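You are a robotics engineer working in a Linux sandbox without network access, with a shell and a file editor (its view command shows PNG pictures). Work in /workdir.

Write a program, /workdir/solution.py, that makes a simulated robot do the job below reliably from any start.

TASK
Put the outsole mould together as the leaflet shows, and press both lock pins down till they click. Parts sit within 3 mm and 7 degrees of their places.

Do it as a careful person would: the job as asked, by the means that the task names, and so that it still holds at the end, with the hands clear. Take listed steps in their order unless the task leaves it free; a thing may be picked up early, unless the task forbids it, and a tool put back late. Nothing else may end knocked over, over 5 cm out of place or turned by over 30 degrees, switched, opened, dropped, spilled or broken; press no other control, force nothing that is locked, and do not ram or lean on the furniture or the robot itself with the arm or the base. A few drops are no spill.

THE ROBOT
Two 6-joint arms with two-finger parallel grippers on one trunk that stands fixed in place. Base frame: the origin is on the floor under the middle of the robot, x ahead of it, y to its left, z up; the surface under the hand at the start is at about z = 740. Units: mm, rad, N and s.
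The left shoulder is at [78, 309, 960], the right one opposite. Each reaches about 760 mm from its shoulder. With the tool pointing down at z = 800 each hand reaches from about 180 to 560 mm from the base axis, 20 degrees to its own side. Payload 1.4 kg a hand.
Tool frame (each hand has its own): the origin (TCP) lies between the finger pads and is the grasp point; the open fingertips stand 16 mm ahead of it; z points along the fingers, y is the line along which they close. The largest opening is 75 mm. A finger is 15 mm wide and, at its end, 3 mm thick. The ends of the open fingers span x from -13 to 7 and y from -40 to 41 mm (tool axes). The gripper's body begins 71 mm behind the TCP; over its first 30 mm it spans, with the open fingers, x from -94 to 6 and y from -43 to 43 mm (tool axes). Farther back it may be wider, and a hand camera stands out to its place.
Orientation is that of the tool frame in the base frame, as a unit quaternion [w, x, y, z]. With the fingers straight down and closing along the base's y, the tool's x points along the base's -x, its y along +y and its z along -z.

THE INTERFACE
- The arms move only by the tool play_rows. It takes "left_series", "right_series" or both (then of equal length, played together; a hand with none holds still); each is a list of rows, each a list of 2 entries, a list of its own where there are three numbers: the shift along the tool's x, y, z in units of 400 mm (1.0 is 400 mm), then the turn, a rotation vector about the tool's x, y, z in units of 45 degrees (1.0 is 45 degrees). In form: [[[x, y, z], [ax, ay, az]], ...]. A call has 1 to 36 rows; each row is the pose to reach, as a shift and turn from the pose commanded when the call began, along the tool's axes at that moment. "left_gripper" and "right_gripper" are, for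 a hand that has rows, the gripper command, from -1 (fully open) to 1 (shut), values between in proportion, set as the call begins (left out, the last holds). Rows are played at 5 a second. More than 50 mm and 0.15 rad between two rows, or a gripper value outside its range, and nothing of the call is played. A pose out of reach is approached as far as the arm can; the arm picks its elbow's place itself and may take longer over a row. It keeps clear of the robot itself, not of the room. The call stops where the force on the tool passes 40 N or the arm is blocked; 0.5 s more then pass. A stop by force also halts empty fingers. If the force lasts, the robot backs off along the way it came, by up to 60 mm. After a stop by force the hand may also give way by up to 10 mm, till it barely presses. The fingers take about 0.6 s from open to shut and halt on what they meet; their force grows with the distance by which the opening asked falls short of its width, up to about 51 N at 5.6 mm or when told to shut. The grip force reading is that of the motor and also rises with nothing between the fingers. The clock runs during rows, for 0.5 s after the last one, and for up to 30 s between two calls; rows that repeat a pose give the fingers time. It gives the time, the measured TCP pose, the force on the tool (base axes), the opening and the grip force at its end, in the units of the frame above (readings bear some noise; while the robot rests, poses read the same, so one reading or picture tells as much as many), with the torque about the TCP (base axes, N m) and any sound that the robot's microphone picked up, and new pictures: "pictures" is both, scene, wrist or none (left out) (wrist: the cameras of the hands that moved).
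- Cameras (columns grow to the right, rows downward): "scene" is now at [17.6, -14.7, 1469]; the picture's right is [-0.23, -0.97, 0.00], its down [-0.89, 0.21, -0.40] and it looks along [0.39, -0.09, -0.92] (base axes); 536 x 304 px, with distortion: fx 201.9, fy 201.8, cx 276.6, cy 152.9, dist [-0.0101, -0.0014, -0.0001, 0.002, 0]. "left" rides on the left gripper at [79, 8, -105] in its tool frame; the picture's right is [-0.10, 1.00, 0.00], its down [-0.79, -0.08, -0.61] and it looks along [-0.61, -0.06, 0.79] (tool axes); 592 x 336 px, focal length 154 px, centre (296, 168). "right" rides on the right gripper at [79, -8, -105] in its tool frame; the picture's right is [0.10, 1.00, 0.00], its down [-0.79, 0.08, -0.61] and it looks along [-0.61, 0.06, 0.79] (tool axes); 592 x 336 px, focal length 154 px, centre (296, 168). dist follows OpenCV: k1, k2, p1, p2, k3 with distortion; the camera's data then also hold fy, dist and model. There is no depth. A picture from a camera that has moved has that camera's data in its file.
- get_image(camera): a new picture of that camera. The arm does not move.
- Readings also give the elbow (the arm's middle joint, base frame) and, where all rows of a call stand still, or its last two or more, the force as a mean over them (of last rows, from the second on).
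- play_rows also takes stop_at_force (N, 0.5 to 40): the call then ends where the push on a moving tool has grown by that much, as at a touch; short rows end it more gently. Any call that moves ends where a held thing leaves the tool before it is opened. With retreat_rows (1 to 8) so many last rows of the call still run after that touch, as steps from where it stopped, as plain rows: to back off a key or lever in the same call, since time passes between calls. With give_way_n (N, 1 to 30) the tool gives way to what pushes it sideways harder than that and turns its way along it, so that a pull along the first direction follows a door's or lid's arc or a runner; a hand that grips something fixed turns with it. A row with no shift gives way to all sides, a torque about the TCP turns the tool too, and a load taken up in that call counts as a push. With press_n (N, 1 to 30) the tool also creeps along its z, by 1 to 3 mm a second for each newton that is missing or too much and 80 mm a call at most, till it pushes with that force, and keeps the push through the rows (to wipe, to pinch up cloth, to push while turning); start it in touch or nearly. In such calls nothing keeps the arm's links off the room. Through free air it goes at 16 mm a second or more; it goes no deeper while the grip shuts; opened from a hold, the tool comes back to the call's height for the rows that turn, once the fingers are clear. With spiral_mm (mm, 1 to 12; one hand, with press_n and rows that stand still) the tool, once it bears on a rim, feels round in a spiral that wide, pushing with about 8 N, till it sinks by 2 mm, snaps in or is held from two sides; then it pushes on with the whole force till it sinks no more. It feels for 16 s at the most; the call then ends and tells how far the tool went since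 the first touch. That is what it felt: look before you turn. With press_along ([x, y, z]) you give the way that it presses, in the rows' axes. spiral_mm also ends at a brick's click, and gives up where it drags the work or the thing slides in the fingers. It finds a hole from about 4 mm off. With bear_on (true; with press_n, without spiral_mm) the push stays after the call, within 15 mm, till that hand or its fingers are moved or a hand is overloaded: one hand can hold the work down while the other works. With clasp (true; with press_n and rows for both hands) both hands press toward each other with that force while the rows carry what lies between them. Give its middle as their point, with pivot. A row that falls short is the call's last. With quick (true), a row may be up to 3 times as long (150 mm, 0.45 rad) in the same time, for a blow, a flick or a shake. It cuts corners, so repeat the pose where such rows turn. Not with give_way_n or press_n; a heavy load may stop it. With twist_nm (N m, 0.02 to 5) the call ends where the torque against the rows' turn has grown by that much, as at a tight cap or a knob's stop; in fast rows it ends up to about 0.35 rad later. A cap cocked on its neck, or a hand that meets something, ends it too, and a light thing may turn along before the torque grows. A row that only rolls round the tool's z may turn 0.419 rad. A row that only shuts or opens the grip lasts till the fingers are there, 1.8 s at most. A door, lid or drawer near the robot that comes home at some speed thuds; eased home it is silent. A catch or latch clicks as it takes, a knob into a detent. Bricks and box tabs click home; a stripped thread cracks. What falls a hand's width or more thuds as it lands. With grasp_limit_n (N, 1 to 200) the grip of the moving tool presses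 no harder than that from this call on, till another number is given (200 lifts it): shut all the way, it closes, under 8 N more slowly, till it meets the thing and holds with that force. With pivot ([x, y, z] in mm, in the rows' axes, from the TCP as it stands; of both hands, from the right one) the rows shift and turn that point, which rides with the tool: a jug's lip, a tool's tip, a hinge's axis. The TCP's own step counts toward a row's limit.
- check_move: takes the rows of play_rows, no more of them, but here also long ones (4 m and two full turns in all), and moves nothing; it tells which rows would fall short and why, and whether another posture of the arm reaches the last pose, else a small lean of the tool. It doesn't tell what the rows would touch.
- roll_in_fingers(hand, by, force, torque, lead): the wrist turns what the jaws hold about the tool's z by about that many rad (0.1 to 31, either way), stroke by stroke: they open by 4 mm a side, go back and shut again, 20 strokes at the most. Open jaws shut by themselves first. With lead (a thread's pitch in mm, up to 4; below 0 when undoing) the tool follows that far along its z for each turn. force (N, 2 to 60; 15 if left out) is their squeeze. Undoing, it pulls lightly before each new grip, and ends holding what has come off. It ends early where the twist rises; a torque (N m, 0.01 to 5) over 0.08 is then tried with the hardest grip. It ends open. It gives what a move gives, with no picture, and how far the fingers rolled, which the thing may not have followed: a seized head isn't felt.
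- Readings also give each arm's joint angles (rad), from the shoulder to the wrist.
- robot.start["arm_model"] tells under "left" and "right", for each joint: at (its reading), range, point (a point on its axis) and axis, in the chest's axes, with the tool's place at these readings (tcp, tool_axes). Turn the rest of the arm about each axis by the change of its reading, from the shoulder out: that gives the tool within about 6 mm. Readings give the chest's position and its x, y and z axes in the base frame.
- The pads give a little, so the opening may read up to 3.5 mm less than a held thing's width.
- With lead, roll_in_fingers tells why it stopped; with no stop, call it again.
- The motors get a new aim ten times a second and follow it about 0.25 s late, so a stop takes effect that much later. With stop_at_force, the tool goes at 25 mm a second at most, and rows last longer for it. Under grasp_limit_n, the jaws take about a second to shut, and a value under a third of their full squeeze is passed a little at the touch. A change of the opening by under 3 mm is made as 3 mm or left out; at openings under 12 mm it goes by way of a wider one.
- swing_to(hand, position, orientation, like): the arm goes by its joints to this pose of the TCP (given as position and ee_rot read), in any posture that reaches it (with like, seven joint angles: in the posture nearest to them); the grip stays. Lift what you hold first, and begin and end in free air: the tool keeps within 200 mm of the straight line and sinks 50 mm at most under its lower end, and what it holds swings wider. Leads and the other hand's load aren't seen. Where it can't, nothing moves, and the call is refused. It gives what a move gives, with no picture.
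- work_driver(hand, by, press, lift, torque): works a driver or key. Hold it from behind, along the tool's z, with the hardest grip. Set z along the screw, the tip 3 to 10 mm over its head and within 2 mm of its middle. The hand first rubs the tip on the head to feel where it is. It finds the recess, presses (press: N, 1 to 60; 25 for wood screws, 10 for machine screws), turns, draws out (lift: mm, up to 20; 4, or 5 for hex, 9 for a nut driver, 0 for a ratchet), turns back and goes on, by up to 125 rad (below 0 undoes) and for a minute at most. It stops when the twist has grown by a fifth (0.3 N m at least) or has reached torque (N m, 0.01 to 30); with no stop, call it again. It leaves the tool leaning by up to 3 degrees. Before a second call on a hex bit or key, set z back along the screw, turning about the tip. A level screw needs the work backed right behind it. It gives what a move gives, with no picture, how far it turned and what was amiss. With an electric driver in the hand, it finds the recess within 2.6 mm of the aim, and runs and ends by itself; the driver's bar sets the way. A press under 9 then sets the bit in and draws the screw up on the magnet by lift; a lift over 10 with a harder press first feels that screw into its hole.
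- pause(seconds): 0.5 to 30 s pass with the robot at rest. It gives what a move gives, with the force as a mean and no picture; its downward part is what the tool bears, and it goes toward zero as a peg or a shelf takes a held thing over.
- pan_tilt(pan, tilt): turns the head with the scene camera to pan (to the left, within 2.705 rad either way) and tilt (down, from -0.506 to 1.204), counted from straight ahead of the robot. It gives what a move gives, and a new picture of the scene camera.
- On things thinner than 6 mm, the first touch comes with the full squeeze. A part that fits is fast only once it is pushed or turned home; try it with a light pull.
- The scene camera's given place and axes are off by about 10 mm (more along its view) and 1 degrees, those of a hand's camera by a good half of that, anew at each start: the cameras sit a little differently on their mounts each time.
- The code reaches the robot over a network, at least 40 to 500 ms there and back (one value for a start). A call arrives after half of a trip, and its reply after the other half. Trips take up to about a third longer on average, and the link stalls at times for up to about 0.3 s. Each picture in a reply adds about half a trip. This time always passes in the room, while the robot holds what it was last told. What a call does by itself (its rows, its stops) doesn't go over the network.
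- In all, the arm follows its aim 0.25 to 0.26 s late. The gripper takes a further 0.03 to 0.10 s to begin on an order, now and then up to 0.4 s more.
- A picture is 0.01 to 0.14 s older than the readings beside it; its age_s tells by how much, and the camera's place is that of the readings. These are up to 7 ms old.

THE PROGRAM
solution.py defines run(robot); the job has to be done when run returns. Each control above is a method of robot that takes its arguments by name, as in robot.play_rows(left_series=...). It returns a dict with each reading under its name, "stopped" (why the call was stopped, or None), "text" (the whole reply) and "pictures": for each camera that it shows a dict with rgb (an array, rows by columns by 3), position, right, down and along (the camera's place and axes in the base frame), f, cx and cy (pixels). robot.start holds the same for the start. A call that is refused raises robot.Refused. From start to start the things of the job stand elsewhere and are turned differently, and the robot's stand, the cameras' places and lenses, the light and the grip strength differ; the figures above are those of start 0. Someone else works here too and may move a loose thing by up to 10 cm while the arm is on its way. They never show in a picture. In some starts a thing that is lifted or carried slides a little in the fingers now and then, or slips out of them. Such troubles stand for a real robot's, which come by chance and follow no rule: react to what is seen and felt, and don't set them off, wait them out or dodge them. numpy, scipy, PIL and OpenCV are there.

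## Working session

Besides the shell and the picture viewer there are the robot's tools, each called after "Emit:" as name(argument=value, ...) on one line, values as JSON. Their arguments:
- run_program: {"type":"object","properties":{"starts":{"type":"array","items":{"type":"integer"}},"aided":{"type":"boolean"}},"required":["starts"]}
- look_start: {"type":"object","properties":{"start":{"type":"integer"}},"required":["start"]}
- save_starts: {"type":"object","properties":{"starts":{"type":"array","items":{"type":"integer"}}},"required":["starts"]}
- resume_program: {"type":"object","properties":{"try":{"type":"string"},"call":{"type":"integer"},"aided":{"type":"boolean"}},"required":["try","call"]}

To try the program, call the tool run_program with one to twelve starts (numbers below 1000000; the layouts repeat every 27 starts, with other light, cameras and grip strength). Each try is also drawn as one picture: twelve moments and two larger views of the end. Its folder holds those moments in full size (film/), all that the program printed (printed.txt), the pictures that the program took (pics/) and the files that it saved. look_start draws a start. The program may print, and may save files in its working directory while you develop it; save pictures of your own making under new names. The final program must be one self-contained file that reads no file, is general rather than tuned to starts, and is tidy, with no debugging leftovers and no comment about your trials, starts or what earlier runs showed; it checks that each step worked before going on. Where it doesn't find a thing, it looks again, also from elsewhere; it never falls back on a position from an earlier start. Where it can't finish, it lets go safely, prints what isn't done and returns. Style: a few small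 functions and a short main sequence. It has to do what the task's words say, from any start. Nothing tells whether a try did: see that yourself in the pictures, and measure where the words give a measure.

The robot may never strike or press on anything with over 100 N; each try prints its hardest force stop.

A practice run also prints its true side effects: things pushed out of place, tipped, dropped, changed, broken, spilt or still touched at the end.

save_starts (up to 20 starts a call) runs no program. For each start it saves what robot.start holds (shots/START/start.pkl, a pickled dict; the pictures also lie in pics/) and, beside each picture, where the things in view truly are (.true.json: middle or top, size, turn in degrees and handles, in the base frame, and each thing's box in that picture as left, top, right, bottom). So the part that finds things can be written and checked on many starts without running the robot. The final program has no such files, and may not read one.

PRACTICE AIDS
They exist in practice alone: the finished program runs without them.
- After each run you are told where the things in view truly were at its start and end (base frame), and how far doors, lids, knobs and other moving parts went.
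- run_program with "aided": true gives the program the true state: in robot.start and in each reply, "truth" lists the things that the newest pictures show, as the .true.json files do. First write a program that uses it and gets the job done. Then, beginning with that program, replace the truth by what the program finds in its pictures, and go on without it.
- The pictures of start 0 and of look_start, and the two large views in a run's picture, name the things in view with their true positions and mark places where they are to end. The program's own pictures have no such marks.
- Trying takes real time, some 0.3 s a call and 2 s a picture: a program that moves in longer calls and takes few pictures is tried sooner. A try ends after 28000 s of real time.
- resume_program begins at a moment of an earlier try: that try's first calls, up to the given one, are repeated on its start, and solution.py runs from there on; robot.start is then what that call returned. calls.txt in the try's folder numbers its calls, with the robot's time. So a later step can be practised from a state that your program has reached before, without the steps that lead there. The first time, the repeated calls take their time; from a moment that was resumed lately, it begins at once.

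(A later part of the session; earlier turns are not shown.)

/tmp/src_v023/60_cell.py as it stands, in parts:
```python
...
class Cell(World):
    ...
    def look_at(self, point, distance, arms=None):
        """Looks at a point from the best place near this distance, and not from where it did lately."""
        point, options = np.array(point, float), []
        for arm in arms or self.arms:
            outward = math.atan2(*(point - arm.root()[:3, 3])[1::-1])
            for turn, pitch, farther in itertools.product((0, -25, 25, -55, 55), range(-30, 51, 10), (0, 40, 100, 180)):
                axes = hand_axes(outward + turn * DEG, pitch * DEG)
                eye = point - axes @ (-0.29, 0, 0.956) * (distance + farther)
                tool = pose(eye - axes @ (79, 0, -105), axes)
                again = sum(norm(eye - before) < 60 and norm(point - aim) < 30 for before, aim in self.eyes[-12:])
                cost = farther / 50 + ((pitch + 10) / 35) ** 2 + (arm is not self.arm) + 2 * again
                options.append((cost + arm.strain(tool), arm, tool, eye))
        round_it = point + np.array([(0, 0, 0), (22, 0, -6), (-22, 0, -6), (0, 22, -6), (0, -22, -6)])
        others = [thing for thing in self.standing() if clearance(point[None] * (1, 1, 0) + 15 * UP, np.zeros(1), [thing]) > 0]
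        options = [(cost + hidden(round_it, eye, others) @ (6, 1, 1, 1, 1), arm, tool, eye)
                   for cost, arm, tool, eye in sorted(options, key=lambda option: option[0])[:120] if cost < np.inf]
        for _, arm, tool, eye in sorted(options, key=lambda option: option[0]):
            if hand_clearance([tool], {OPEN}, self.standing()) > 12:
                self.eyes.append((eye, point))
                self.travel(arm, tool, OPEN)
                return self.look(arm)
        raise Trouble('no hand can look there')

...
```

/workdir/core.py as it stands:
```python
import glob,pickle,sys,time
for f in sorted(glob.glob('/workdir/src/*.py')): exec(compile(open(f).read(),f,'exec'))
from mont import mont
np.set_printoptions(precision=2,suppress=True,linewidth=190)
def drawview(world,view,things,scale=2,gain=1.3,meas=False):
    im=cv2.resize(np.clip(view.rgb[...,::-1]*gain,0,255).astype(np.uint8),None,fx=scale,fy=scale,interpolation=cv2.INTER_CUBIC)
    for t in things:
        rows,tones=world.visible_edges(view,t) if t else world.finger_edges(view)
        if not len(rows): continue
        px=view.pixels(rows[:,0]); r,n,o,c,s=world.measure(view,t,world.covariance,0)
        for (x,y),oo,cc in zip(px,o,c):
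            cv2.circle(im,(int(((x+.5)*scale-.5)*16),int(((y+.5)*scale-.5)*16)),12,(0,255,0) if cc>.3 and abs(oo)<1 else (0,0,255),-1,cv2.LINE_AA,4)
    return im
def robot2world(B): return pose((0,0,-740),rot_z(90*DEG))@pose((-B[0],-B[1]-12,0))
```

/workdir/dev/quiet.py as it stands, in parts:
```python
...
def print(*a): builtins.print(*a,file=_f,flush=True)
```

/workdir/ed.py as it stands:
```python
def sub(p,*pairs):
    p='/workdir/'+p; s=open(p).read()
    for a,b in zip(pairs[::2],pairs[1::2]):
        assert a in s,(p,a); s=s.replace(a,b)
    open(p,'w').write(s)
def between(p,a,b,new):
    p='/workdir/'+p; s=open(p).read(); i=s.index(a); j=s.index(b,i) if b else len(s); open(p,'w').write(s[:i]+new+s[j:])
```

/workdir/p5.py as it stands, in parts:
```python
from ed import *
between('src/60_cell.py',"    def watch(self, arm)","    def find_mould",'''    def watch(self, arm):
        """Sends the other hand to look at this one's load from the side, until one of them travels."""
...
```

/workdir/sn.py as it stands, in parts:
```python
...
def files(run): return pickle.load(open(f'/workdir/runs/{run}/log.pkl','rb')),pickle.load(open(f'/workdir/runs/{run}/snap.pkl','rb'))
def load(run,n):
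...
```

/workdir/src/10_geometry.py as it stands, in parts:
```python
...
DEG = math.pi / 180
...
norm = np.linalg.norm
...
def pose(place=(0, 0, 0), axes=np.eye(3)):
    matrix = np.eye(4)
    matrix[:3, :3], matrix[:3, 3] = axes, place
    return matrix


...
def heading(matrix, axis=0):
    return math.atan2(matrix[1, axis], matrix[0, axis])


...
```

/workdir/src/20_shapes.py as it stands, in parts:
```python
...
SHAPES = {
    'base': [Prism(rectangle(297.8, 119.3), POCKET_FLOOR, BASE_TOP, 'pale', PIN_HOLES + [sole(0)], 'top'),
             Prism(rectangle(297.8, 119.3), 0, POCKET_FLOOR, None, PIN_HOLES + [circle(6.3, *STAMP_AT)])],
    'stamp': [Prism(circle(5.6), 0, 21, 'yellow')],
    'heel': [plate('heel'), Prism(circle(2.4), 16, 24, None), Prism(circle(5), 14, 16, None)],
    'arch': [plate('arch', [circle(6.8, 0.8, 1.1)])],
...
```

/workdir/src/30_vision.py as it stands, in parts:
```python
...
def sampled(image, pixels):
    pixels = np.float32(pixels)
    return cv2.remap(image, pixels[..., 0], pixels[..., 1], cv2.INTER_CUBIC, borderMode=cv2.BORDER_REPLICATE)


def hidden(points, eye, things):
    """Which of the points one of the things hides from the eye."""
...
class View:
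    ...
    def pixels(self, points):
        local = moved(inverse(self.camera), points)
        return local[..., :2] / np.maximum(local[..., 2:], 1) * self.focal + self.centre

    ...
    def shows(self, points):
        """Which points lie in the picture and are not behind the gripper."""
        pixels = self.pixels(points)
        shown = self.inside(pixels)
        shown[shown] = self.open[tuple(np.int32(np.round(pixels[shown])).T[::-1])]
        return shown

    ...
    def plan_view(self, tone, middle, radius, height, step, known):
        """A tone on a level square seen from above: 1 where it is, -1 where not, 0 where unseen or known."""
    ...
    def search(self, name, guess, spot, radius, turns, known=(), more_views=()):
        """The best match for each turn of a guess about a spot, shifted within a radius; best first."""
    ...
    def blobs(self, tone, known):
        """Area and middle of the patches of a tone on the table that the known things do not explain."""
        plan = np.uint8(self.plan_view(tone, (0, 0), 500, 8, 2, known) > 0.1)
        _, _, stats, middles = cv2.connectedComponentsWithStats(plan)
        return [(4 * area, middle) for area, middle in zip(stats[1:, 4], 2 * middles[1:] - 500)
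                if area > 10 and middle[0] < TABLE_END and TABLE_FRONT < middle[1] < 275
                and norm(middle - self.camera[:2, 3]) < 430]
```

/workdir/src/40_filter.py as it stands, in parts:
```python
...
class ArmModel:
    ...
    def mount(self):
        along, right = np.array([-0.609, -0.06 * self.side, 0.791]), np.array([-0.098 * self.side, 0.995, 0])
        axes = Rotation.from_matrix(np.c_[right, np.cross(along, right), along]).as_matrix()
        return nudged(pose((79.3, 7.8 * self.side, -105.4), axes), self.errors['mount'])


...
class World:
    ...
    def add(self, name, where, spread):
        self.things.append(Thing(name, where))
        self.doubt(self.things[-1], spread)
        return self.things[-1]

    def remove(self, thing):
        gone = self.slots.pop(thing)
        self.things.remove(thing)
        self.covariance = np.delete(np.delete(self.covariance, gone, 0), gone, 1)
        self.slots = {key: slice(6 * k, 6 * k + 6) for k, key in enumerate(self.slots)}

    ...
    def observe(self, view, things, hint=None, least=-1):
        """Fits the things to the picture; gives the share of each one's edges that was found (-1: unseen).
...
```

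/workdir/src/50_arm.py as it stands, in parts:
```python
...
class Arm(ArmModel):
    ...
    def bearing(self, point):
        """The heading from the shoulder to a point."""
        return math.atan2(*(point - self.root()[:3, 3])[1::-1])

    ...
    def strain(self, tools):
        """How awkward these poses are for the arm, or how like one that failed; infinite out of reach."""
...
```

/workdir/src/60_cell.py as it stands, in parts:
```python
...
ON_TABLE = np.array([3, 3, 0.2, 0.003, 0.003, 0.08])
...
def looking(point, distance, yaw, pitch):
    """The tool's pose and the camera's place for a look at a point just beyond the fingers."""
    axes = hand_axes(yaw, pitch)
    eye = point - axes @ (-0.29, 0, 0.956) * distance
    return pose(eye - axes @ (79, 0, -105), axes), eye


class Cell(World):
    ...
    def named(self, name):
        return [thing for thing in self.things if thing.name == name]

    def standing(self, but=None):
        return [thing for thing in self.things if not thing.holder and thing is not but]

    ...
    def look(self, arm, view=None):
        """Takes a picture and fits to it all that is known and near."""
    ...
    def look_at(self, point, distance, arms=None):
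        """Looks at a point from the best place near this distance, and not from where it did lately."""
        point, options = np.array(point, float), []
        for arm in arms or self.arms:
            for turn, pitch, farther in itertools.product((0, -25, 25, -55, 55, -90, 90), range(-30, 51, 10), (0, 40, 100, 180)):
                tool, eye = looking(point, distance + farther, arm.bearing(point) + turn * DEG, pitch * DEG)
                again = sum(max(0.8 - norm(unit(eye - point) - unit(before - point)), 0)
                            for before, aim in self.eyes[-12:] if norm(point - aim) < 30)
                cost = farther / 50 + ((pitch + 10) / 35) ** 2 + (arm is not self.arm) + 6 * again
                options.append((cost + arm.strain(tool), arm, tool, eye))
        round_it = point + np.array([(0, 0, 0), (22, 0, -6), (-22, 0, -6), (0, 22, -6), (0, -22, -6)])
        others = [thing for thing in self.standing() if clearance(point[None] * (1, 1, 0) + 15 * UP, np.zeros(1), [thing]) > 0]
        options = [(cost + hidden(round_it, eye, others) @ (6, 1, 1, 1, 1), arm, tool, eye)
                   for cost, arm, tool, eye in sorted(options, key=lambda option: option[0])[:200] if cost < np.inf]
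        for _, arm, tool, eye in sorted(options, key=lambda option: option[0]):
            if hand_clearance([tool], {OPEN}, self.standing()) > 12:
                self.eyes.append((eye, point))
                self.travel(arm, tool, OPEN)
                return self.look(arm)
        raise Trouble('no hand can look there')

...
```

```bash
cd /workdir && cat tl.py; python3 tl.py 073_start10 0 260 stamp | head -20; ls runs | grep start10; head -c 1500 runs/073_start10/printed.txt; ls runs/073_start10 | grep -v '^o0\|^o1\|^o2'
```

```text
# tl.py run from to names : true places call by call (mould frame)
import sys,pickle,numpy as np,re
run,a,b=sys.argv[1],int(sys.argv[2]),int(sys.argv[3]); pat=sys.argv[4]
st,LOG=pickle.load(open(f'runs/{run}/log.pkl','rb'))
def th(o):
    t=o.get('truth') or []
    return t['things'] if isinstance(t,dict) else t
B=None
for o in [st]+[l[2] for l in LOG]:
    for t in th(o):
        if t['name']=='pouring bush' and B is None: B=np.array([t['centre'][0]+104,t['centre'][1]-324.7,740])
if B is None or len(sys.argv)>5:
    B=np.array([float(x) for x in sys.argv[5].split(',')]) if len(sys.argv)>5 and ',' in sys.argv[5] else [v[1]['base'] for v in pickle.load(open(f'runs/{run}/check.pkl','rb')).values()][0]
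for i in range(a,min(b,len(LOG))+1):
    n,kw,o=LOG[i-1]; s=''
    for t in th(o):
        if re.search(pat,t['name']):
            p=t['centre']-B; s+=f" {t['name'].split()[-1][:3] if 'pin' not in t['name'] and 'plate' not in t['name'] else t['name'][:3]}({-p[1]:.0f},{p[0]:.0f},{p[2]:.0f})y{t['yaw']+90:.0f}t{t['tilt']}"
    h='left' if 'left_series' in kw or kw.get('hand')=='left' else 'right'
    f=o.get(h+'_wrist_force',[0,0,0])
    print(i,n[:5],h[0],len(kw.get(h+'_series',[])),f"F({-f[1]:.0f},{f[0]:.0f},{f[2]:.0f})",o.get('heard') or '',s)
0 play_ l 21 F(-1,2,0)  
1 play_ l 12 F(-3,2,1)  
2 play_ r 14 F(-6,6,3)  
3 play_ r 1 F(-4,6,3)  
4 play_ r 14 F(-0,0,2)  
5 play_ r 1 F(1,0,2)  
6 play_ r 15 F(-1,0,1)  
7 play_ r 1 F(-2,-1,1)  
8 play_ r 19 F(-0,-0,1)  
9 play_ r 1 F(0,1,2)  
10 play_ r 16 F(-0,0,2)  
11 play_ r 1 F(-0,0,1)  
12 play_ r 29 F(1,3,1)  
13 play_ l 22 F(-4,-5,-3)  
14 play_ l 1 F(-3,-4,-3)  
15 play_ l 14 F(2,3,2)  
16 play_ l 1 F(0,0,1)  
17 play_ l 14 F(0,0,1)  
18 play_ l 1 F(0,0,1)  
19 play_ l 19 F(1,1,2)  
010_start10
062_start10
069_start10
070_start10
071_start10
073_start10
Not finished, as the stamp is not in its place. Not in place: stamp, arch, heel, toe, ball, filler, guide pin, guide pin, frame, lid, bush, vent, vent, lock pin, lock pin. Lock pins not pressed home: 2.
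calls.txt
check.pkl
film
film.png
kin.pkl
log.pkl
out.txt
pics
printed.txt
snap.pkl
solution.py
```

```bash
cd /workdir && python3 tl.py 073_start10 0 400 stamp | grep sta | head -20; ls shots | tr '\n' ' '; python3 - <<'EOF'
import json,glob
for f in sorted(glob.glob('/workdir/shots/10/**/*.true.json',recursive=True)):
    d=json.load(open(f)); T=d['things'] if isinstance(d,dict) else d
    print(f,[(t['name'],t.get('centre') or t.get('top')) for t in T if 'stamp' in t['name'] or 'bush' in t['name']])
EOF
```

```text
52 play_ l 1 F(0,-2,0)   sta(69,67,10)y-2t0
53 play_ l 16 F(0,6,0)   sta(69,67,10)y-2t0
77 play_ r 1 F(-0,1,2)   sta(69,67,10)y-2t0
78 play_ r 31 F(0,4,2)   sta(69,67,10)y-2t0
79 play_ l 33 F(-0,7,1)   sta(69,67,10)y-2t0
80 play_ l 1 F(-1,8,2)   sta(69,67,10)y-2t0
81 play_ l 30 F(-2,3,0)   sta(69,67,10)y-2t0
82 play_ r 28 F(-1,2,1)   sta(69,67,10)y-2t0
83 play_ r 1 F(-0,2,3)   sta(69,67,10)y-2t0
84 play_ r 22 F(-1,1,2)   sta(69,67,10)y-2t0
85 play_ r 1 F(1,-0,1)   sta(69,67,10)y-2t0
86 play_ r 33 F(1,3,1)   sta(69,67,10)y-2t0
87 play_ l 36 F(-0,-0,2)   sta(69,67,10)y-2t0
88 play_ l 4 F(-0,1,1)   sta(69,67,10)y-2t0
141 play_ r 1 F(0,1,2)   sta(69,67,10)y-2t0
142 play_ r 20 F(0,1,2)   sta(69,67,10)y-2t0
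143 play_ r 1 F(0,1,2)   sta(69,67,10)y-2t0
144 play_ r 11 F(0,-6,1)   sta(69,67,10)y-2t0
145 play_ r 1 F(-1,-8,1)   sta(69,67,10)y-2t0
146 play_ r 14 F(-2,4,-1)   sta(69,67,10)y-2t0
0 1 10 11 12 13 14 15 16 17 18 19 2 27 28 29 3 30 34 4 5 54 6 7 8 9 /workdir/shots/10/pics/000_left.true.json [('pouring bush', [443.0, 335.0, 779.0])]
/workdir/shots/10/pics/000_right.true.json [('pouring bush', [443.0, 335.0, 779.0])]
/workdir/shots/10/pics/000_scene.true.json [('pouring bush', [443.0, 335.0, 779.0])]
```

```bash
cd /workdir && cat > t_st.py <<'EOF'
from sn import *
run='073_start10'; ims=[]
for n in (77,80,145,170,174,176,83,52):
    c,a,v=load(run,n); c.look(a,v)
    px=np.int32(np.round(v.pixels(np.array([69,67,15.]))))
    h=24
    im=np.pad(np.clip(v.rgb[...,::-1]*1.3,0,255).astype(np.uint8),((h,h),(h,h),(0,0)))[px[1]:px[1]+2*h,px[0]:px[0]+2*h]
    t=np.pad(np.uint8(v.tones['yellow']*255),h)[px[1]:px[1]+2*h,px[0]:px[0]+2*h]
    im=np.vstack([im,np.dstack([t]*3)]); im=cv2.resize(im,None,fx=4,fy=4,interpolation=cv2.INTER_NEAREST); cv2.putText(im,str(n),(2,12),0,.5,(0,0,255)); ims.append(im)
    print(n,np.round(v.camera[:3,3]),[(round(s,2),np.round(w[:2,3])) for s,w in v.search('stamp',pose((60,70,0)),(60,70),30,[0],c.standing())])
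cv2.imwrite('v/a.png',np.hstack(ims))
EOF
python3 t_st.py; cat src/40_filter.py
```

```text
77 [323.  21. 124.] [(0.1, array([ 90., 100.]))]
80 [-302.   25.  161.] [(0.11, array([85., 58.]))]
145 [272.  26.  87.] [(0.18, array([ 85., 100.]))]
170 [347.  14.  91.] [(0.18, array([ 90., 100.]))]
174 [121. -14.  90.] [(0.08, array([ 70., 100.]))]
176 [172. -28. 121.] [(0.08, array([ 73., 100.]))]
83 [227. -54. 185.] [(0.08, array([ 77., 100.]))]
52 [-446.   16.  117.] [(0.22, array([62., 66.]))]


# ---------------------------------------------------------------- what is where

ARM_ERRORS = {
    'stand': np.array([100, 100, 2.5, 0.4 * DEG, 0.4 * DEG, 1 * DEG]),
    'offset': np.array([1.5, 2, 2, 2.5, 2.5, 2.5]) * DEG,
    'sag': np.array([0, 0.08, 0.15, 0.4, 0.4, 0.4]) * DEG,
    'play': np.array([0.05, 0.03, 0.03, 0.05, 0.05, 0.05]) * DEG,
    'lash': np.array([0, 0, 0, 0.08, 0.08, 0.08]) * DEG,
    'wobble': np.array([0.1, 0.08, 0.08, 0.15, 0.15, 0.15]) * DEG,
    'mount': np.array([6, 6, 8, 0.5 * DEG, 0.5 * DEG, 0.5 * DEG])}
USUAL_ERRORS = {
    'sag': np.array([0, 0.02, 0.04, 0.35, 0.45, 0.3]) * DEG,
    'play': np.array([-0.15, -0.02, 0, -0.03, -0.04, -0.03]) * DEG,
    'lash': np.array([0, 0, 0, 0.09, 0.08, 0.08]) * DEG}
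# How far the outline of a thing may be shifted and swollen in one picture (pixels), and its size be off (mm²).
OUTLINE_ERRORS = np.array([0.16, 0.16, 1.4, 70])
TABLE_HEIGHT = 740
ALUMINIUM = 2.65e-5  # N per mm³


def matched(misfits, clear):
    """How well each edge of a thing was found; its outline as a whole may have swollen or shrunk a little."""
    swelling = np.clip(misfits @ clear / (clear.sum() + 4), -0.8, 0.8)
    return clear * (np.abs(misfits - swelling) < 1)


class ArmModel:
    """Where an arm's tool and camera truly are, given its joint readings."""

    def __init__(self, name, reading):
        self.name, self.side = name, 1 if name == 'left' else -1
        self.shoulder = pose((60, 300 * self.side, 960))
        self.stand = pose((0, -520, -TABLE_HEIGHT), rot_z(90 * DEG)) @ self.shoulder
        self.errors = {key: np.zeros(6) + USUAL_ERRORS.get(key, 0) for key in ARM_ERRORS}
        self.table_hue = self.table_light = self.angles = self.load = self.other = None
        self.direction, self.travel = np.zeros(6), np.zeros(6)
        self.read(reading)

    def read(self, reading):
        j, mirror = reading[self.name + '_joint angles'], -self.side
        angles = np.array([mirror * j[0], j[1], j[3] - 90 * DEG, j[4], mirror * (90 * DEG - j[5]), mirror * j[6]])
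        if self.angles is not None:
            self.direction = np.clip(self.direction + (angles - self.angles) / (0.2 * DEG), -1, 1)
            self.travel += np.abs(angles - self.angles)
        self.angles, self.width = angles, reading[self.name + '_width']

    def causes(self, angles):
        """What each kind of joint error is proportional to."""
        load = gravity_torques(angles)
        return {'offset': 1, 'sag': load, 'play': self.direction, 'lash': np.tanh(load / 0.08), 'wobble': 1}

    def bias(self, angles):
        return sum(self.errors[key] * cause for key, cause in self.causes(angles).items())

    def root(self):
        return nudged(self.stand, self.errors['stand'])

    def tool(self, angles=None):
        angles = self.angles if angles is None else angles
        return self.root() @ chain(angles + self.bias(angles))[0]

    def mount(self):
        along, right = np.array([-0.609, -0.06 * self.side, 0.791]), np.array([-0.098 * self.side, 0.995, 0])
        axes = Rotation.from_matrix(np.c_[right, np.cross(along, right), along]).as_matrix()
        return nudged(pose((79.3, 7.8 * self.side, -105.4), axes), self.errors['mount'])


class Thing:
    """A part on the table or in the mould; while it is held, its pose is counted from the tool."""

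    def __init__(self, name, where):
        self.name, self.prisms, self.pose, self.holder = name, SHAPES[name], where, None
        self.corners = corner_points(self.prisms)
        self.middle = (self.corners.max(0) + self.corners.min(0)) / 2
        self.extent = self.corners.max(0) - self.middle
        self.weight = ALUMINIUM * sum(prism.volume for prism in self.prisms)

    def where(self):
        return self.holder.tool() @ self.pose if self.holder else self.pose

    def top(self):
        return moved(self.where(), UP * self.prisms[0].top)


class World:
    """A Kalman filter over the arms' errors and the things' poses, fed with edges in pictures."""

    def __init__(self, arms):
        self.arms, self.things, self.slots, self.covariance = arms, [], {}, np.zeros((0, 0))
        for arm, other in zip(arms, arms[::-1]):
            arm.other = other
            for key, spread in ARM_ERRORS.items():
                self.doubt((arm, key), spread)
        self.base = self.add('base', pose(), np.zeros(6))

    def doubt(self, key, spread, afresh=False):
        """Adds uncertainty to an entry of the filter, or starts the entry afresh."""
        if key not in self.slots:
            self.slots[key] = slice(len(self.covariance), len(self.covariance) + len(spread))
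            self.covariance = np.pad(self.covariance, (0, len(spread)))
        slot = self.slots[key]
        if afresh:
            self.covariance[slot, :] = self.covariance[:, slot] = 0
        self.covariance[slot, slot] += np.diag(np.square(spread)) if np.ndim(spread) == 1 else spread @ spread.T

    def add(self, name, where, spread):
        self.things.append(Thing(name, where))
        self.doubt(self.things[-1], spread)
        return self.things[-1]

    def remove(self, thing):
        gone = self.slots.pop(thing)
        self.things.remove(thing)
        self.covariance = np.delete(np.delete(self.covariance, gone, 0), gone, 1)
        self.slots = {key: slice(6 * k, 6 * k + 6) for k, key in enumerate(self.slots)}

    def shift(self, change):
        for key, slot in self.slots.items():
            if isinstance(key, Thing):
                key.pose = nudged(key.pose, change[slot]) if change[slot].any() else key.pose
            else:
                key[0].errors[key[1]] += change[slot]

    def age(self, arm):
        """Lets the arm's wobble drift by as much as its joints have moved."""
        kept = np.exp(-0.06 - arm.travel.sum() / 2 - arm.travel / (0.05, 0.4, 0.4, 0.4, 0.2, 0.2))
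        slot = self.slots[arm, 'wobble']
        self.covariance[slot, :] *= kept[:, None]
        self.covariance[:, slot] *= kept
        arm.errors['wobble'] *= kept
        self.doubt((arm, 'wobble'), ARM_ERRORS['wobble'] * np.sqrt(1 - kept ** 2))
        arm.travel = np.zeros(6)

    def tool_rates(self, arm):
        """The tool's twist for each entry of the filter."""
        rates, root = np.zeros((6, len(self.covariance))), arm.root()
        joints = np.kron(np.eye(2), root[:3, :3]) @ jacobian(arm.angles + arm.bias(arm.angles))
        for key, cause in arm.causes(arm.angles).items():
            rates[:, self.slots[arm, key]] = joints * cause
        rates[:, self.slots[arm, 'stand']] = carried_twist(root, arm.tool())
        return rates

    def hand_over(self, thing, arm):
        """Counts a thing's pose from this arm's tool from now on, or from the mould if arm is None."""
        tool, where, slot = (arm or thing.holder).tool(), thing.where(), self.slots[thing]
        rates = carried_twist(tool, where) @ self.tool_rates(arm or thing.holder)
        turn, change = np.kron(np.eye(2), tool[:3, :3]), np.eye(len(self.covariance))
        change[slot] = turn.T @ (change[slot] - rates) if arm else turn @ change[slot] + rates
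        self.covariance = change @ self.covariance @ change.T
        (arm or thing.holder).load = thing if arm else None
        thing.holder, thing.pose = arm, inverse(tool) @ where if arm else where

    def visible_edges(self, view, thing):
        """Rows of point, direction and outer side for the thing's edges in view, and their tones.

        A plate's outline against another plate is left out, and at the pocket's rim its top edge stands in for it.
        """
        where, eye = thing.where(), view.camera[:3, 3]
        rows, tones = [], []
        for prism in thing.prisms:
            if prism.tone:
                edges = prism.edges(moved(inverse(where), eye))
                rows.append(edges[:, :9])
                tones += ['' if hole else prism.tone for hole in edges[:, 9]]
        rows, tones = np.vstack(rows).reshape(-1, 3, 3) @ where[:3, :3].T, np.array(tones, str)
        rows[:, 0] += where[:3, 3]
        seen = np.ones(len(rows), bool)
        if thing.name in PLATE_X:
            sunk = self.base.prisms[0].distance(rows[:, 0]) < 2.5
            rows[sunk, 0] += thing.prisms[0].top * where[:3, 2]
            tones[sunk] = ''
            plates = [other for other in self.things if other is not thing and other.name in PLATE_X]
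            seen = sunk | ~hidden(3 * rows[:, 0] - 2 * eye, eye, plates)
        seen &= view.shows(rows[:, 0])
        seen[seen] = ~hidden(rows[seen, 0], eye, self.things)
        return rows[seen], tones[seen]

    @staticmethod
    def finger_edges(view):
        rows = []
        for side in (-1, 1):
            for line, outward in ((FINGER_RIDGE, (0.3, side, 0.5)), (FINGER_BACK, (-1, -side, 0.5)),
                                  (FINGER_END, (1, 0, 1))):
                line = finger_points(line, view.arm.width, side)
                for a, b in zip(line, line[1:]):
                    count = int(norm(b - a) / 6) + 3
                    rows += [(a + (b - a) * (k + 0.5) / count, unit(b - a), outward) for k in range(count)]
        rows = np.array(rows) @ view.tool[:3, :3].T
        rows[:, 0] += view.tool[:3, 3]
        return rows, np.full(len(rows), 'dark')

    def edge_rates(self, view, thing, rows):
        """Each edge's pixel, and how far it moves for each outline error and each entry of the filter."""
        points, along, outward = rows.transpose(1, 0, 2)
        arm, axes, rays = view.arm, view.camera[:3, :3], points - view.camera[:3, 3]
        planes = np.cross(along, rays)
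        planes *= np.sign((planes * outward).sum(1))[:, None] / norm(planes @ axes[:, :2], axis=1)[:, None]
        pixels, normals = view.pixels(points), planes @ axes[:, :2]
        gain = planes * view.focal / (rays @ axes[:, 2:])

        def about(frame, axes=np.eye(4)):
            return np.hstack([gain, np.cross(points - frame[:3, 3], gain)]) @ np.kron(np.eye(2), axes[:3, :3])

        holder = thing.holder if thing else arm
        rates = np.zeros((len(points), len(self.covariance)))
        if holder is not arm:
            rates -= about(view.tool) @ self.tool_rates(arm)
            if holder:
                rates += about(holder.tool()) @ self.tool_rates(holder)
        if thing:
            rates[:, self.slots[thing]] += about(thing.where(), holder.tool() if holder else np.eye(4))
        rates[:, self.slots[arm, 'mount']] -= about(view.camera, view.tool)
        farther = (moved(thing.where(), thing.middle) - view.camera[:3, 3]) / thing.extent.max() ** 2 if thing else 0 * UP
        return pixels, np.c_[normals, np.ones(len(points)), gain @ farther], rates

    def measure(self, view, thing, covariance, narrowing):
        """Looks for a thing's edges near their expected places; None stands for the fingers."""
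        rows, tones = self.visible_edges(view, thing) if thing else self.finger_edges(view)
        pixels, normals, rates = self.edge_rates(view, thing, rows)
        spread = np.clip(np.sqrt(np.abs((rates @ covariance * rates).sum(1))) * narrowing, 0.9, 6)
        offsets, clear = np.zeros((2, len(rows)))
        for tone in set(tones):
            k = tones == tone
            offsets[k], clear[k] = view.edge_offsets(pixels[k], normals[k, :2], tone, spread[k])
        return rates, normals, offsets, clear, spread

    def observe(self, view, things, hint=None, least=-1):
        """Fits the things to the picture; gives the share of each one's edges that was found (-1: unseen).

        hint is an entry of the filter and a change to it from which the fit begins. The fit is taken
        back if the share of all edges is under least, and the second result tells whether it was kept.
        """
        prior, total = self.covariance, np.zeros(len(self.covariance))
        if hint:
            total[self.slots[hint[0]]] = hint[1]
            self.shift(total)
            view.place()
        for narrowing in (1.3, 0.7, 0.35, 0.15, 0):
            measured = [self.measure(view, thing, prior, narrowing) for thing in things]
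            step = np.zeros(len(prior))
            for round_ in range(3):
                weight, pull = np.zeros_like(prior), np.zeros(len(prior))
                for rates, normals, offsets, clear, spread in measured:
                    misfit = (offsets - rates @ step) / (spread * (1.5, 0.8, 0.6)[round_])
                    shares = clear / (1 + misfit ** 2) / spread * min(2, 120 / (len(clear) + 1))
                    both = np.c_[rates, normals, offsets]
                    sums = both.T @ (both * shares[:, None])
                    own = slice(len(prior), -1)
                    sums -= sums[:, own] @ np.linalg.solve(sums[own, own] + np.diag(OUTLINE_ERRORS ** -2.0), sums[own])
                    weight += sums[:len(prior), :len(prior)]
                    pull += sums[:len(prior), -1]
                posterior = np.linalg.solve(np.eye(len(prior)) + prior @ weight, prior)
                step = posterior @ (pull + weight @ total) - total
            self.shift(step)
            total += step
            view.place()
        found = [matched(offsets - rates @ step, clear) for rates, _, offsets, clear, _ in measured]
        kept = sum(map(sum, found)) > least * sum(map(len, found))
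        if kept:
            self.covariance = (posterior + posterior.T) / 2
        else:
            self.shift(-total)
            view.place()
        return [edges.mean() if len(edges) > 8 else -1 for edges in found], kept

    def find_fingers(self, view):
        """Learns how the camera sits on its mount from where the fingers stand in the picture."""
        rows, _ = self.finger_edges(view)
        normals = self.edge_rates(view, None, rows)[1][:, :2]
        shifts = np.mgrid[-18:19:2, -18:19:2, -22:23:2].reshape(3, -1).T
        pixels = view.pixels(rows[:, 0] - (shifts @ view.tool[:3, :3].T)[:, None])
        light = np.log(view.rgb[..., 1] + 10)
        contrast = np.clip(sampled(light, pixels + 2.5 * normals) - sampled(light, pixels - 2.5 * normals), -0.5, 0.5)
        hint = (view.arm, 'mount'), np.r_[shifts[contrast.sum(1).argmax()], 0, 0, 0]
        return self.observe(view, [None], hint)[0][0]

    def find_base(self, view):
        """Ties the arm to the mould by the base in the picture; tells whether it was found."""
        found = view.search('base', pose(), (0, 0), 160, np.arange(-12, 13, 3) * DEG)[0][1]
        root = view.arm.root()
        hint = (view.arm, 'stand'), twist_between(root, inverse(found) @ root)
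        return self.observe(view, [self.base], hint, least=0.55)[0][0] >= 0.55
```

View /workdir/v/a.png

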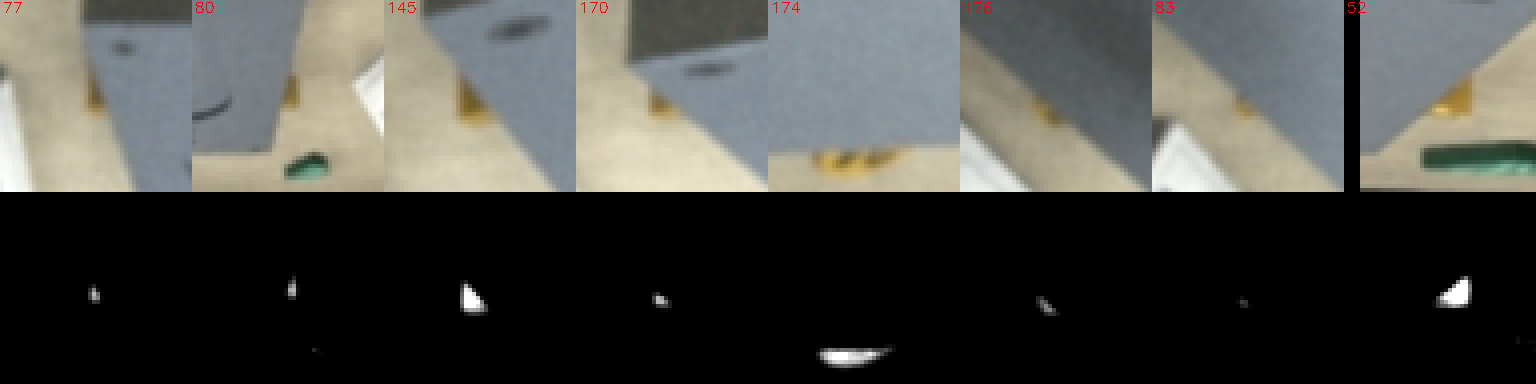

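```bash
cd /workdir && cat > t_st.py <<'EOF'
from sn import *
run='073_start10'; ims=[]
S=files(run)[1]
for n in [k for k in sorted(S) if k<700]:
    c,a,v=load(run,n)
    p=np.array([[69,70,21.]])
    if not(v.shows(p)[0] and not hidden(p,v.camera[:3,3],c.standing())[0]) or norm(v.camera[:3,3]-p[0])>300: continue
    c.look(a,v)
    m=v.search('stamp',pose((69,67,0)),(69,67),6,[0],c.standing())[0]
    t=c.add('stamp',m[1],ON_TABLE); sh=c.observe(v,[t])[0][0]
    b=[(int(ar),np.round(mm)) for ar,mm in v.blobs('yellow',[x for x in c.standing() if x is not t]) if norm(mm-(69,67))<50]
    print(n,np.round(v.camera[:3,3]),round(m[0],2),np.round(m[1][:2,3]),'share',round(sh,2),np.round(t.pose[:2,3],1),b)
print([(t.name,np.round(t.pose[:3,3]),round(heading(t.pose)/DEG)) for t in c.things])
# best possible eyes
p=np.array([69,67,21.]); O=[]
for arm in c.arms:
  for turn,pitch,d in itertools.product(range(-110,111,10),range(-40,51,10),(130,160,200,240,280)):
    tool,eye=looking(p,d,arm.bearing(p)+turn*DEG,pitch*DEG); s=arm.strain(tool)
    if s<8: O.append((round((59.65-eye[1])*7/(eye[2]-28),1),d,round(float(s),1),arm.name,turn,pitch,np.round(eye)))
for d in (130,160,200,240,280): print(*sorted([o for o in O if o[1]==d and o[-1][2]>40],key=lambda o:o[0])[:3],sep='\n')
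EOF
python3 t_st.py
```

```text
48 [-140.  -12.   73.] 0.05 [63. 68.] share -1 [63. 68.] []
50 [-77. -21.  73.] 0.05 [63. 68.] share -1 [63. 68.] []
60 [-112.  -13.   74.] 0.05 [75. 66.] share -1 [75. 66.] []
63 [286. -29. 101.] 0.05 [63. 65.] share -1 [63. 65.] []
65 [ 50. -38.  86.] 0.06 [73. 66.] share -1 [73. 66.] []
77 [323.  21. 124.] 0.09 [75. 63.] share 0.45 [75.5 64.3] []
83 [227. -54. 185.] 0.06 [63. 61.] share -1 [63. 61.] []
89 [-81. -11.  90.] 0.06 [68. 64.] share -1 [67.8 64.3] []
100 [-114.  -12.   75.] 0.05 [63. 67.] share -1 [63. 67.] []
102 [-139.   -8.   76.] 0.05 [63. 65.] share -1 [63. 65.] []
141 [323.  19. 122.] 0.08 [75. 63.] share 0.44 [75.5 64.1] []
143 [204. -10.  89.] 0.06 [69. 66.] share -1 [69.  65.9] []
145 [272.  26.  87.] 0.14 [73. 65.] share 0.46 [73.5 65.8] [(100, array([41., 76.]))]
147 [129. -94. 186.] 0.06 [75. 62.] share -1 [75. 62.] []
150 [-147.  -36.  155.] 0.06 [75. 61.] share -1 [75. 61.] []
155 [225. -56. 186.] 0.06 [63. 61.] share -1 [63. 61.] []
161 [-82. -12.  92.] 0.06 [67. 64.] share -1 [66.9 64.2] []
168 [277. -14.  93.] 0.06 [70. 66.] share -1 [70.1 66.1] []
170 [347.  14.  91.] 0.09 [74. 65.] share 0.58 [74.4 65.9] []
174 [121. -14.  90.] 0.08 [68. 66.] share -1 [68.9 65.4] []
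176 [172. -28. 121.] 0.07 [70. 65.] share 0.47 [70.4 64.9] []
207 [-168.   -6.   74.] 0.05 [63. 65.] share -1 [63. 65.] []
224 [321.  20. 123.] 0.08 [75. 63.] share 0.42 [75.5 64. ] []
230 [229. -58. 184.] 0.07 [63. 61.] share -1 [63. 61.] []
236 [-80. -11.  91.] 0.06 [68. 64.] share -1 [67.8 64.3] []
247 [-170.   -5.   76.] 0.05 [63. 67.] share -1 [63. 67.] []
280 [320.  20. 122.] 0.08 [75. 63.] share 0.36 [75.7 64.4] []
286 [227. -56. 185.] 0.06 [63. 61.] share -1 [63. 61.] []
292 [-82. -11.  90.] 0.06 [67. 64.] share -1 [67.  64.1] []
300 [-144.  -37.  152.] 0.07 [67. 65.] share 0.52 [67.4 64.6] []
307 [192. -45. 189.] 0.08 [71. 64.] share 0.48 [71.8 64.4] []
352 [320.  21. 125.] 0.08 [75. 63.] share 0.36 [75.7 64.6] []
358 [226. -55. 184.] 0.06 [63. 61.] share -1 [63. 61.] []
364 [-81. -13.  90.] 0.06 [75. 63.] share -1 [75. 63.] []
432 [-132.  -11.   76.] 0.05 [63. 66.] share -1 [63. 66.] []
434 [-144.    6.   89.] 0.07 [68. 66.] share 0.49 [68.1 65.7] []
440 [ 62. -77. 115.] 0.06 [74. 65.] share -1 [74. 65.] []
452 [321.  20. 124.] 0.09 [75. 63.] share 0.41 [75.7 64.4] []
458 [226. -54. 187.] 0.07 [63. 61.] share -1 [63. 61.] []
464 [-82. -11.  92.] 0.06 [68. 64.] share -1 [67.9 64.2] []
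472 [-141.  -38.  152.] 0.07 [67. 64.] share 0.23 [66.9 64.2] []
478 [-141.  -38.  155.] 0.06 [75. 61.] share -1 [75. 61.] []
501 [321.  20. 121.] 0.08 [75. 63.] share 0.43 [75.5 64.4] []
507 [230. -54. 188.] 0.06 [63. 61.] share -1 [63. 61.] []
513 [-80. -11.  90.] 0.06 [68. 65.] share -1 [68.  65.1] []
522 [275. -12.  89.] 0.05 [69. 66.] share -1 [68.8 65.8] []
524 [345.  16.  90.] 0.1 [75. 66.] share 0.58 [74.9 65.5] []
569 [319.  19. 120.] 0.08 [75. 63.] share 0.4 [75.8 65. ] []
575 [227. -54. 190.] 0.07 [63. 61.] share -1 [63. 61.] []
581 [-81. -12.  88.] 0.06 [75. 63.] share -1 [75. 63.] []
588 [123. -99. 191.] 0.06 [75. 62.] share -1 [75. 62.] []
591 [-147.  -36.  156.] 0.06 [68. 65.] share 0.39 [67.9 65.1] []
619 [303. -66. 120.] 0.05 [63. 66.] share -1 [63. 66.] []
621 [194. -56. 100.] 0.05 [70. 66.] share -1 [70. 66.] []
623 [289.  25.  77.] 0.07 [75. 63.] share -1 [75.1 63.3] []
631 [ 128. -118.  186.] 0.06 [63. 63.] share -1 [63. 63.] []
635 [348.  12.  73.] 0.11 [75. 69.] share 0.0 [75. 69.] []
683 [319.  20. 122.] 0.09 [75. 64.] share 0.41 [75.5 65.3] []
689 [229. -55. 188.] 0.06 [63. 61.] share -1 [63. 61.] []
695 [-79. -12.  92.] 0.06 [66. 64.] share -1 [66.  64.1] []
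[('base', array([0., 0., 0.]), 0), ('next workplace', array([-645.,    0.,    0.]), 0), ('robot', array([  15., -552., -741.]), 90), ('leaflet', array([-138.,  156.,    0.]), -12), ('lid', array([-213.,  -85.,   -0.]), 69), ('rack', array([-325.,  -49.,    0.]), 90), ('vent', array([-325., -178.,   27.]), 90), ('vent', array([-325., -144.,   27.]), 90), ('bush', array([-325., -104.,   27.]), 90), ('guide pin', array([-325.,   30.,   14.]), 90), ('guide pin', array([-325.,   70.,   15.]), 90), ('lock pin', array([-394.,  -74.,   10.]), -102), ('lock pin', array([-392.,   68.,   10.]), -93), ('frame', array([  25., -135.,   -0.]), -150), ('ball', array([283., -67.,   0.]), -43), ('filler', array([ 192., -120.,    0.]), 0), ('arch', array([ 380., -140.,    0.]), 100), ('heel', array([ 294., -194.,   -0.]), 120), ('toe', array([268., 109.,   1.]), 69)]
(np.float64(4.2), 130, 6.5, 'right', 50, 50, array([184.,  33.,  72.]))
(np.float64(7.3), 130, 2.6, 'right', 40, 50, array([176.,  14.,  72.]))
(np.float64(7.8), 130, 5.1, 'right', 20, 40, array([144., -12.,  92.]))
(np.float64(4.3), 160, 4.0, 'right', 50, 50, array([210.,  25.,  84.]))
(np.float64(4.6), 160, 6.4, 'right', 40, 40, array([189.,   7., 108.]))
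(np.float64(6.3), 160, 3.1, 'right', 30, 40, array([177., -13., 108.]))
(np.float64(4.4), 200, 2.7, 'right', 50, 50, array([245.,  15.,  99.]))
(np.float64(4.4), 200, 3.3, 'left', -40, 50, array([-107.,   15.,   99.]))
(np.float64(4.6), 200, 2.9, 'right', 40, 40, array([219.,  -8., 130.]))
(np.float64(2.8), 240, 6.0, 'right', 50, 40, array([262.,  10., 152.]))
(np.float64(4.3), 240, 5.2, 'right', 30, 30, array([210., -37., 185.]))
(np.float64(4.4), 240, 2.2, 'right', 50, 50, array([280.,   4., 115.]))
(np.float64(1.5), 280, 6.8, 'left', -50, 50, array([-187.,   37.,  131.]))
(np.float64(2.8), 280, 4.9, 'right', 50, 40, array([294.,   0., 174.]))
(np.float64(2.9), 280, 5.3, 'left', -40, 40, array([-156.,    0.,  174.]))
```

```bash
cd /workdir && cat > t_st.py <<'EOF'
from sn import *
run='073_start10'; ims=[]
S=files(run)[1]
for n in [k for k in sorted(S) if k<700]:
    c,a,v=load(run,n)
    p=np.array([[69,70,21.]])
    if not(v.shows(p)[0]) or norm(v.camera[:3,3]-p[0])>230: continue
    c.look(a,v)
    wall=c.base.extent[1]; x=100;radius=5.6
    plan=v.plan_view('yellow',(x,wall),70,21,1,c.standing())
    out=''
    for th in (0.1,-0.4):
        rows,cols=np.nonzero(plan[70:90]>th) if th>0 else np.nonzero((plan[70:90]>th)&(plan[70:90]!=0))
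        out+=f' n={len(rows)}'+(f' {x-70+cols[rows>=rows.max()-2].mean():.1f},{wall+rows.max()+.5-radius:.1f}' if len(rows) else '')
    print(n,np.round(v.camera[:3,3]),round(norm(v.camera[:3,3]-p[0])),round((59.65-v.camera[1,3])*7/(v.camera[2,3]-28),1),out)
c,a,v=load(run,114)
for pt in [(100,66,21),(0,66,21),(-100,66,21),(100,65,21),(0,65,21),(-100,65,21)]:
  for d in (130,160):
    c.eyes=[]
    def tr(arm,tool,w): e=(tool@arm.mount())[:3,3]; raise StopIteration((arm.name,np.round(e),round(float(arm.strain(tool)),1),round((59.65-e[1])*7/(e[2]-28),1)))
    c.travel=tr; t0=time.time()
    try: c.look_at(pt,d)
    except StopIteration as e: print(pt,d,e,round(time.time()-t0,2))
EOF
python3 t_st.py
```

```text
50 [-77. -21.  73.] 180 12.5  n=2 36.0,73.6 n=8 35.0,73.6
60 [-112.  -13.   74.] 206 10.9  n=0 n=0
65 [ 50. -38.  86.] 128 11.8  n=11 40.8,73.6 n=74 43.5,73.6
85 [ 82. -76.  75.] 156 20.2  n=25 93.0,73.6 n=98 92.5,73.6
89 [-81. -11.  90.] 184 8.0  n=43 152.1,73.6 n=182 143.4,73.6
100 [-114.  -12.   75.] 208 10.8  n=35 133.3,71.6 n=161 136.8,73.6
102 [-139.   -8.   76.] 229 9.8  n=42 126.8,73.6 n=178 127.6,73.6
143 [204. -10.  89.] 171 8.0  n=0 n=7 69.9,65.6
145 [272.  26.  87.] 218 4.0  n=60 76.5,64.6 n=91 74.7,65.6
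157 [ 81. -73.  76.] 154 19.3  n=25 91.0,73.6 n=113 90.4,73.6
161 [-82. -12.  92.] 186 7.8  n=36 153.5,72.6 n=174 154.6,73.6
174 [121. -14.  90.] 120 8.3  n=11 68.8,65.6 n=13 68.8,65.6
176 [172. -28. 121.] 174 6.6  n=1 70.0,63.6 n=9 70.8,64.6
232 [ 82. -76.  75.] 157 20.2  n=27 92.0,72.6 n=98 92.0,73.6
236 [-80. -11.  91.] 183 7.9  n=35 154.8,73.6 n=157 154.7,73.6
288 [ 79. -75.  75.] 155 20.3  n=18 91.0,71.6 n=90 90.8,73.6
292 [-82. -11.  90.] 185 8.0  n=29 150.2,69.6 n=193 150.3,73.6
360 [ 79. -76.  76.] 156 19.8  n=25 90.0,71.6 n=100 89.9,73.6
364 [-81. -13.  90.] 185 8.2  n=39 153.6,73.6 n=176 148.9,73.6
432 [-132.  -11.   76.] 223 10.4  n=38 130.2,73.6 n=172 130.9,73.6
436 [-14. -71.  90.] 177 14.8  n=15 56.5,69.6 n=63 57.6,73.6
440 [ 62. -77. 115.] 175 11.0  n=10 55.7,72.6 n=83 52.4,73.6
460 [ 81. -76.  73.] 156 20.9  n=20 93.0,73.6 n=76 92.4,73.6
464 [-82. -11.  92.] 186 7.8  n=30 154.5,72.6 n=161 157.0,73.6
509 [ 81. -77.  74.] 157 20.9  n=23 93.0,73.6 n=81 92.4,73.6
513 [-80. -11.  90.] 183 8.0  n=30 155.8,73.6 n=157 155.9,73.6
577 [ 82. -77.  74.] 157 20.7  n=24 93.0,73.6 n=88 93.0,73.6
581 [-81. -12.  88.] 184 8.4  n=38 91.2,73.6 n=202 128.5,73.6
621 [194. -56. 100.] 194 11.3  n=30 82.4,73.6 n=160 81.1,73.6
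691 [ 81. -76.  75.] 156 20.2  n=23 92.0,71.6 n=90 92.2,73.6
695 [-79. -12.  92.] 183 7.8  n=27 157.6,73.6 n=141 157.6,73.6
(100, 66, 21) 130 ('right', array([204., -31., 113.]), 1.0, np.float64(7.4)) 0.2
(100, 66, 21) 160 ('right', array([198., -25., 108.]), 1.2, np.float64(7.4)) 0.2
(0, 66, 21) 130 ('left', array([-160.,  -40.,  146.]), 0.8, np.float64(5.9)) 0.21
(0, 66, 21) 160 ('left', array([-140.,  -25.,  129.]), 1.0, np.float64(5.8)) 0.21
(-100, 66, 21) 130 ('left', array([-166.,  -88.,  177.]), 0.5, np.float64(6.9)) 0.22
(-100, 66, 21) 160 ('left', array([-159.,  -67.,  157.]), 0.8, np.float64(6.9)) 0.22
(100, 65, 21) 130 ('left', array([-131.,  -52.,  189.]), 1.0, np.float64(4.8)) 0.19
(100, 65, 21) 160 ('right', array([238., -65., 198.]), 1.4, np.float64(5.1)) 0.2
(0, 65, 21) 130 ('left', array([-160.,  -41.,  146.]), 0.8, np.float64(6.0)) 0.2
(0, 65, 21) 160 ('left', array([-140.,  -26.,  129.]), 1.0, np.float64(5.9)) 0.21
(-100, 65, 21) 130 ('left', array([-225.,  -47.,  177.]), 1.0, np.float64(5.0)) 0.22
(-100, 65, 21) 160 ('left', array([-210.,  -31.,  157.]), 1.6, np.float64(4.9)) 0.23
```

```bash
cd /workdir && cat > e.py <<'EOF'
from ed import *
p='src/60_cell.py'
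sub(p,"itertools.product((0, -25, 25, -55, 55, -90, 90), range(-30, 51, 10)","itertools.product((0, -25, 25, -55, 55), range(-30, 51, 10)",
"key=lambda option: option[0])[:200] if cost < np.inf]","key=lambda option: option[0])[:120] if cost < np.inf]")
open('/workdir/'+p,'a').write('''
    def peek(self, name):
        """Looks for a round part that stands so close behind the base that only its far rim shows."""
        prism, wall = SHAPES[name][0], self.base.extent[1]
        radius = prism.outline[0, 0]
        for x in (120, 70, 20, -30):
            view = self.look_at((x, wall + 3 * radius, prism.top), 130)
            strip = np.mgrid[x - 35:x + 35, wall:wall + 3 * radius, prism.top:prism.top + 1].reshape(3, -1).T
            rim = strip[sampled(view.tones[prism.tone], view.pixels(strip)[None])[0] * view.shows(strip) > 0.3]
            if len(rim) > 4:
                rim = rim[rim[:, 1] > rim[:, 1].max() - 2.5]
                where = pose((rim[:, 0].mean(), max(rim[:, 1].max() + 1 - radius, wall + radius), 0))
                self.missing.remove(name)
                return self.observe(view, [self.add(name, where, ON_TABLE / 3)])
''')
EOF
python3 e.py; cat > t_st.py <<'EOF'
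from sn import *
run='073_start10'; ims=[]
S=files(run)[1]
for n in [k for k in sorted(S) if k<700]:
    c,a,v=load(run,n)
    p=np.array([[69,70,21.]])
    if not(v.shows(p)[0]) or norm(v.camera[:3,3]-p[0])>200: continue
    c.look(a,v); c.look_at=lambda *x: v; c.peek('stamp')
    print(n,np.round(v.camera[:3,3]),round(norm(v.camera[:3,3]-p[0])),round((59.65-v.camera[1,3])*7/(v.camera[2,3]-28),1),[np.round(t.pose[:2,3],1) for t in c.named('stamp')])
c,a,v=load(run,114)
for pt in [(x,76.5,21) for x in (120,70,20,-30)]+[(x,71,21) for x in (120,70,20,-30)]:
  for d in (130,):
    c.eyes=[]
    def tr(arm,tool,w): e=(tool@arm.mount())[:3,3]; raise StopIteration((arm.name,np.round(e),round(float(arm.strain(tool)),1),round((59.65-e[1])*7/(e[2]-28),1)))
    c.travel=tr; t0=time.time()
    try: c.look_at(pt,d)
    except StopIteration as e: print(pt,d,e,round(time.time()-t0,2))
EOF
python3 t_st.py
```

```text
50 [-77. -21.  73.] 180 12.5 []
65 [ 50. -38.  86.] 128 11.8 []
85 [ 82. -76.  75.] 156 20.2 []
89 [-81. -11.  90.] 184 8.0 []
143 [204. -10.  89.] 171 8.0 [array([69.9, 66. ])]
157 [ 81. -73.  76.] 154 19.3 []
161 [-82. -12.  92.] 186 7.8 []
174 [121. -14.  90.] 120 8.3 [array([68.8, 65.9])]
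176 [172. -28. 121.] 174 6.6 [array([70.6, 65.2])]
232 [ 82. -76.  75.] 157 20.2 []
236 [-80. -11.  91.] 183 7.9 []
288 [ 79. -75.  75.] 155 20.3 []
292 [-82. -11.  90.] 185 8.0 []
360 [ 79. -76.  76.] 156 19.8 []
364 [-81. -13.  90.] 185 8.2 []
436 [-14. -71.  90.] 177 14.8 []
440 [ 62. -77. 115.] 175 11.0 []
460 [ 81. -76.  73.] 156 20.9 []
464 [-82. -11.  92.] 186 7.8 []
509 [ 81. -77.  74.] 157 20.9 []
513 [-80. -11.  90.] 183 8.0 []
577 [ 82. -77.  74.] 157 20.7 []
581 [-81. -12.  88.] 184 8.4 []
621 [194. -56. 100.] 194 11.3 []
691 [ 81. -76.  75.] 156 20.2 []
695 [-79. -12.  92.] 183 7.8 []
(120, 76.5, 21) 130 ('right', array([169., -57., 113.]), 0.5, np.float64(9.6)) 0.16
(70, 76.5, 21) 130 ('right', array([129., -53., 113.]), 1.1, np.float64(9.3)) 0.16
(20, 76.5, 21) 130 ('left', array([-84., -85., 146.]), 0.5, np.float64(8.6)) 0.16
(-30, 76.5, 21) 130 ('left', array([-101.,  -47.,  113.]), 0.8, np.float64(8.8)) 0.16
(120, 71, 21) 130 ('right', array([205., -13.,  71.]), 0.7, np.float64(11.7)) 0.16
(70, 71, 21) 130 ('right', array([178., -21., 113.]), 1.9, np.float64(6.7)) 0.16
(20, 71, 21) 130 ('left', array([-143.,  -31.,  146.]), 0.9, np.float64(5.4)) 0.16
(-30, 71, 21) 130 ('left', array([-146.,  -10.,  113.]), 1.4, np.float64(5.8)) 0.17
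```

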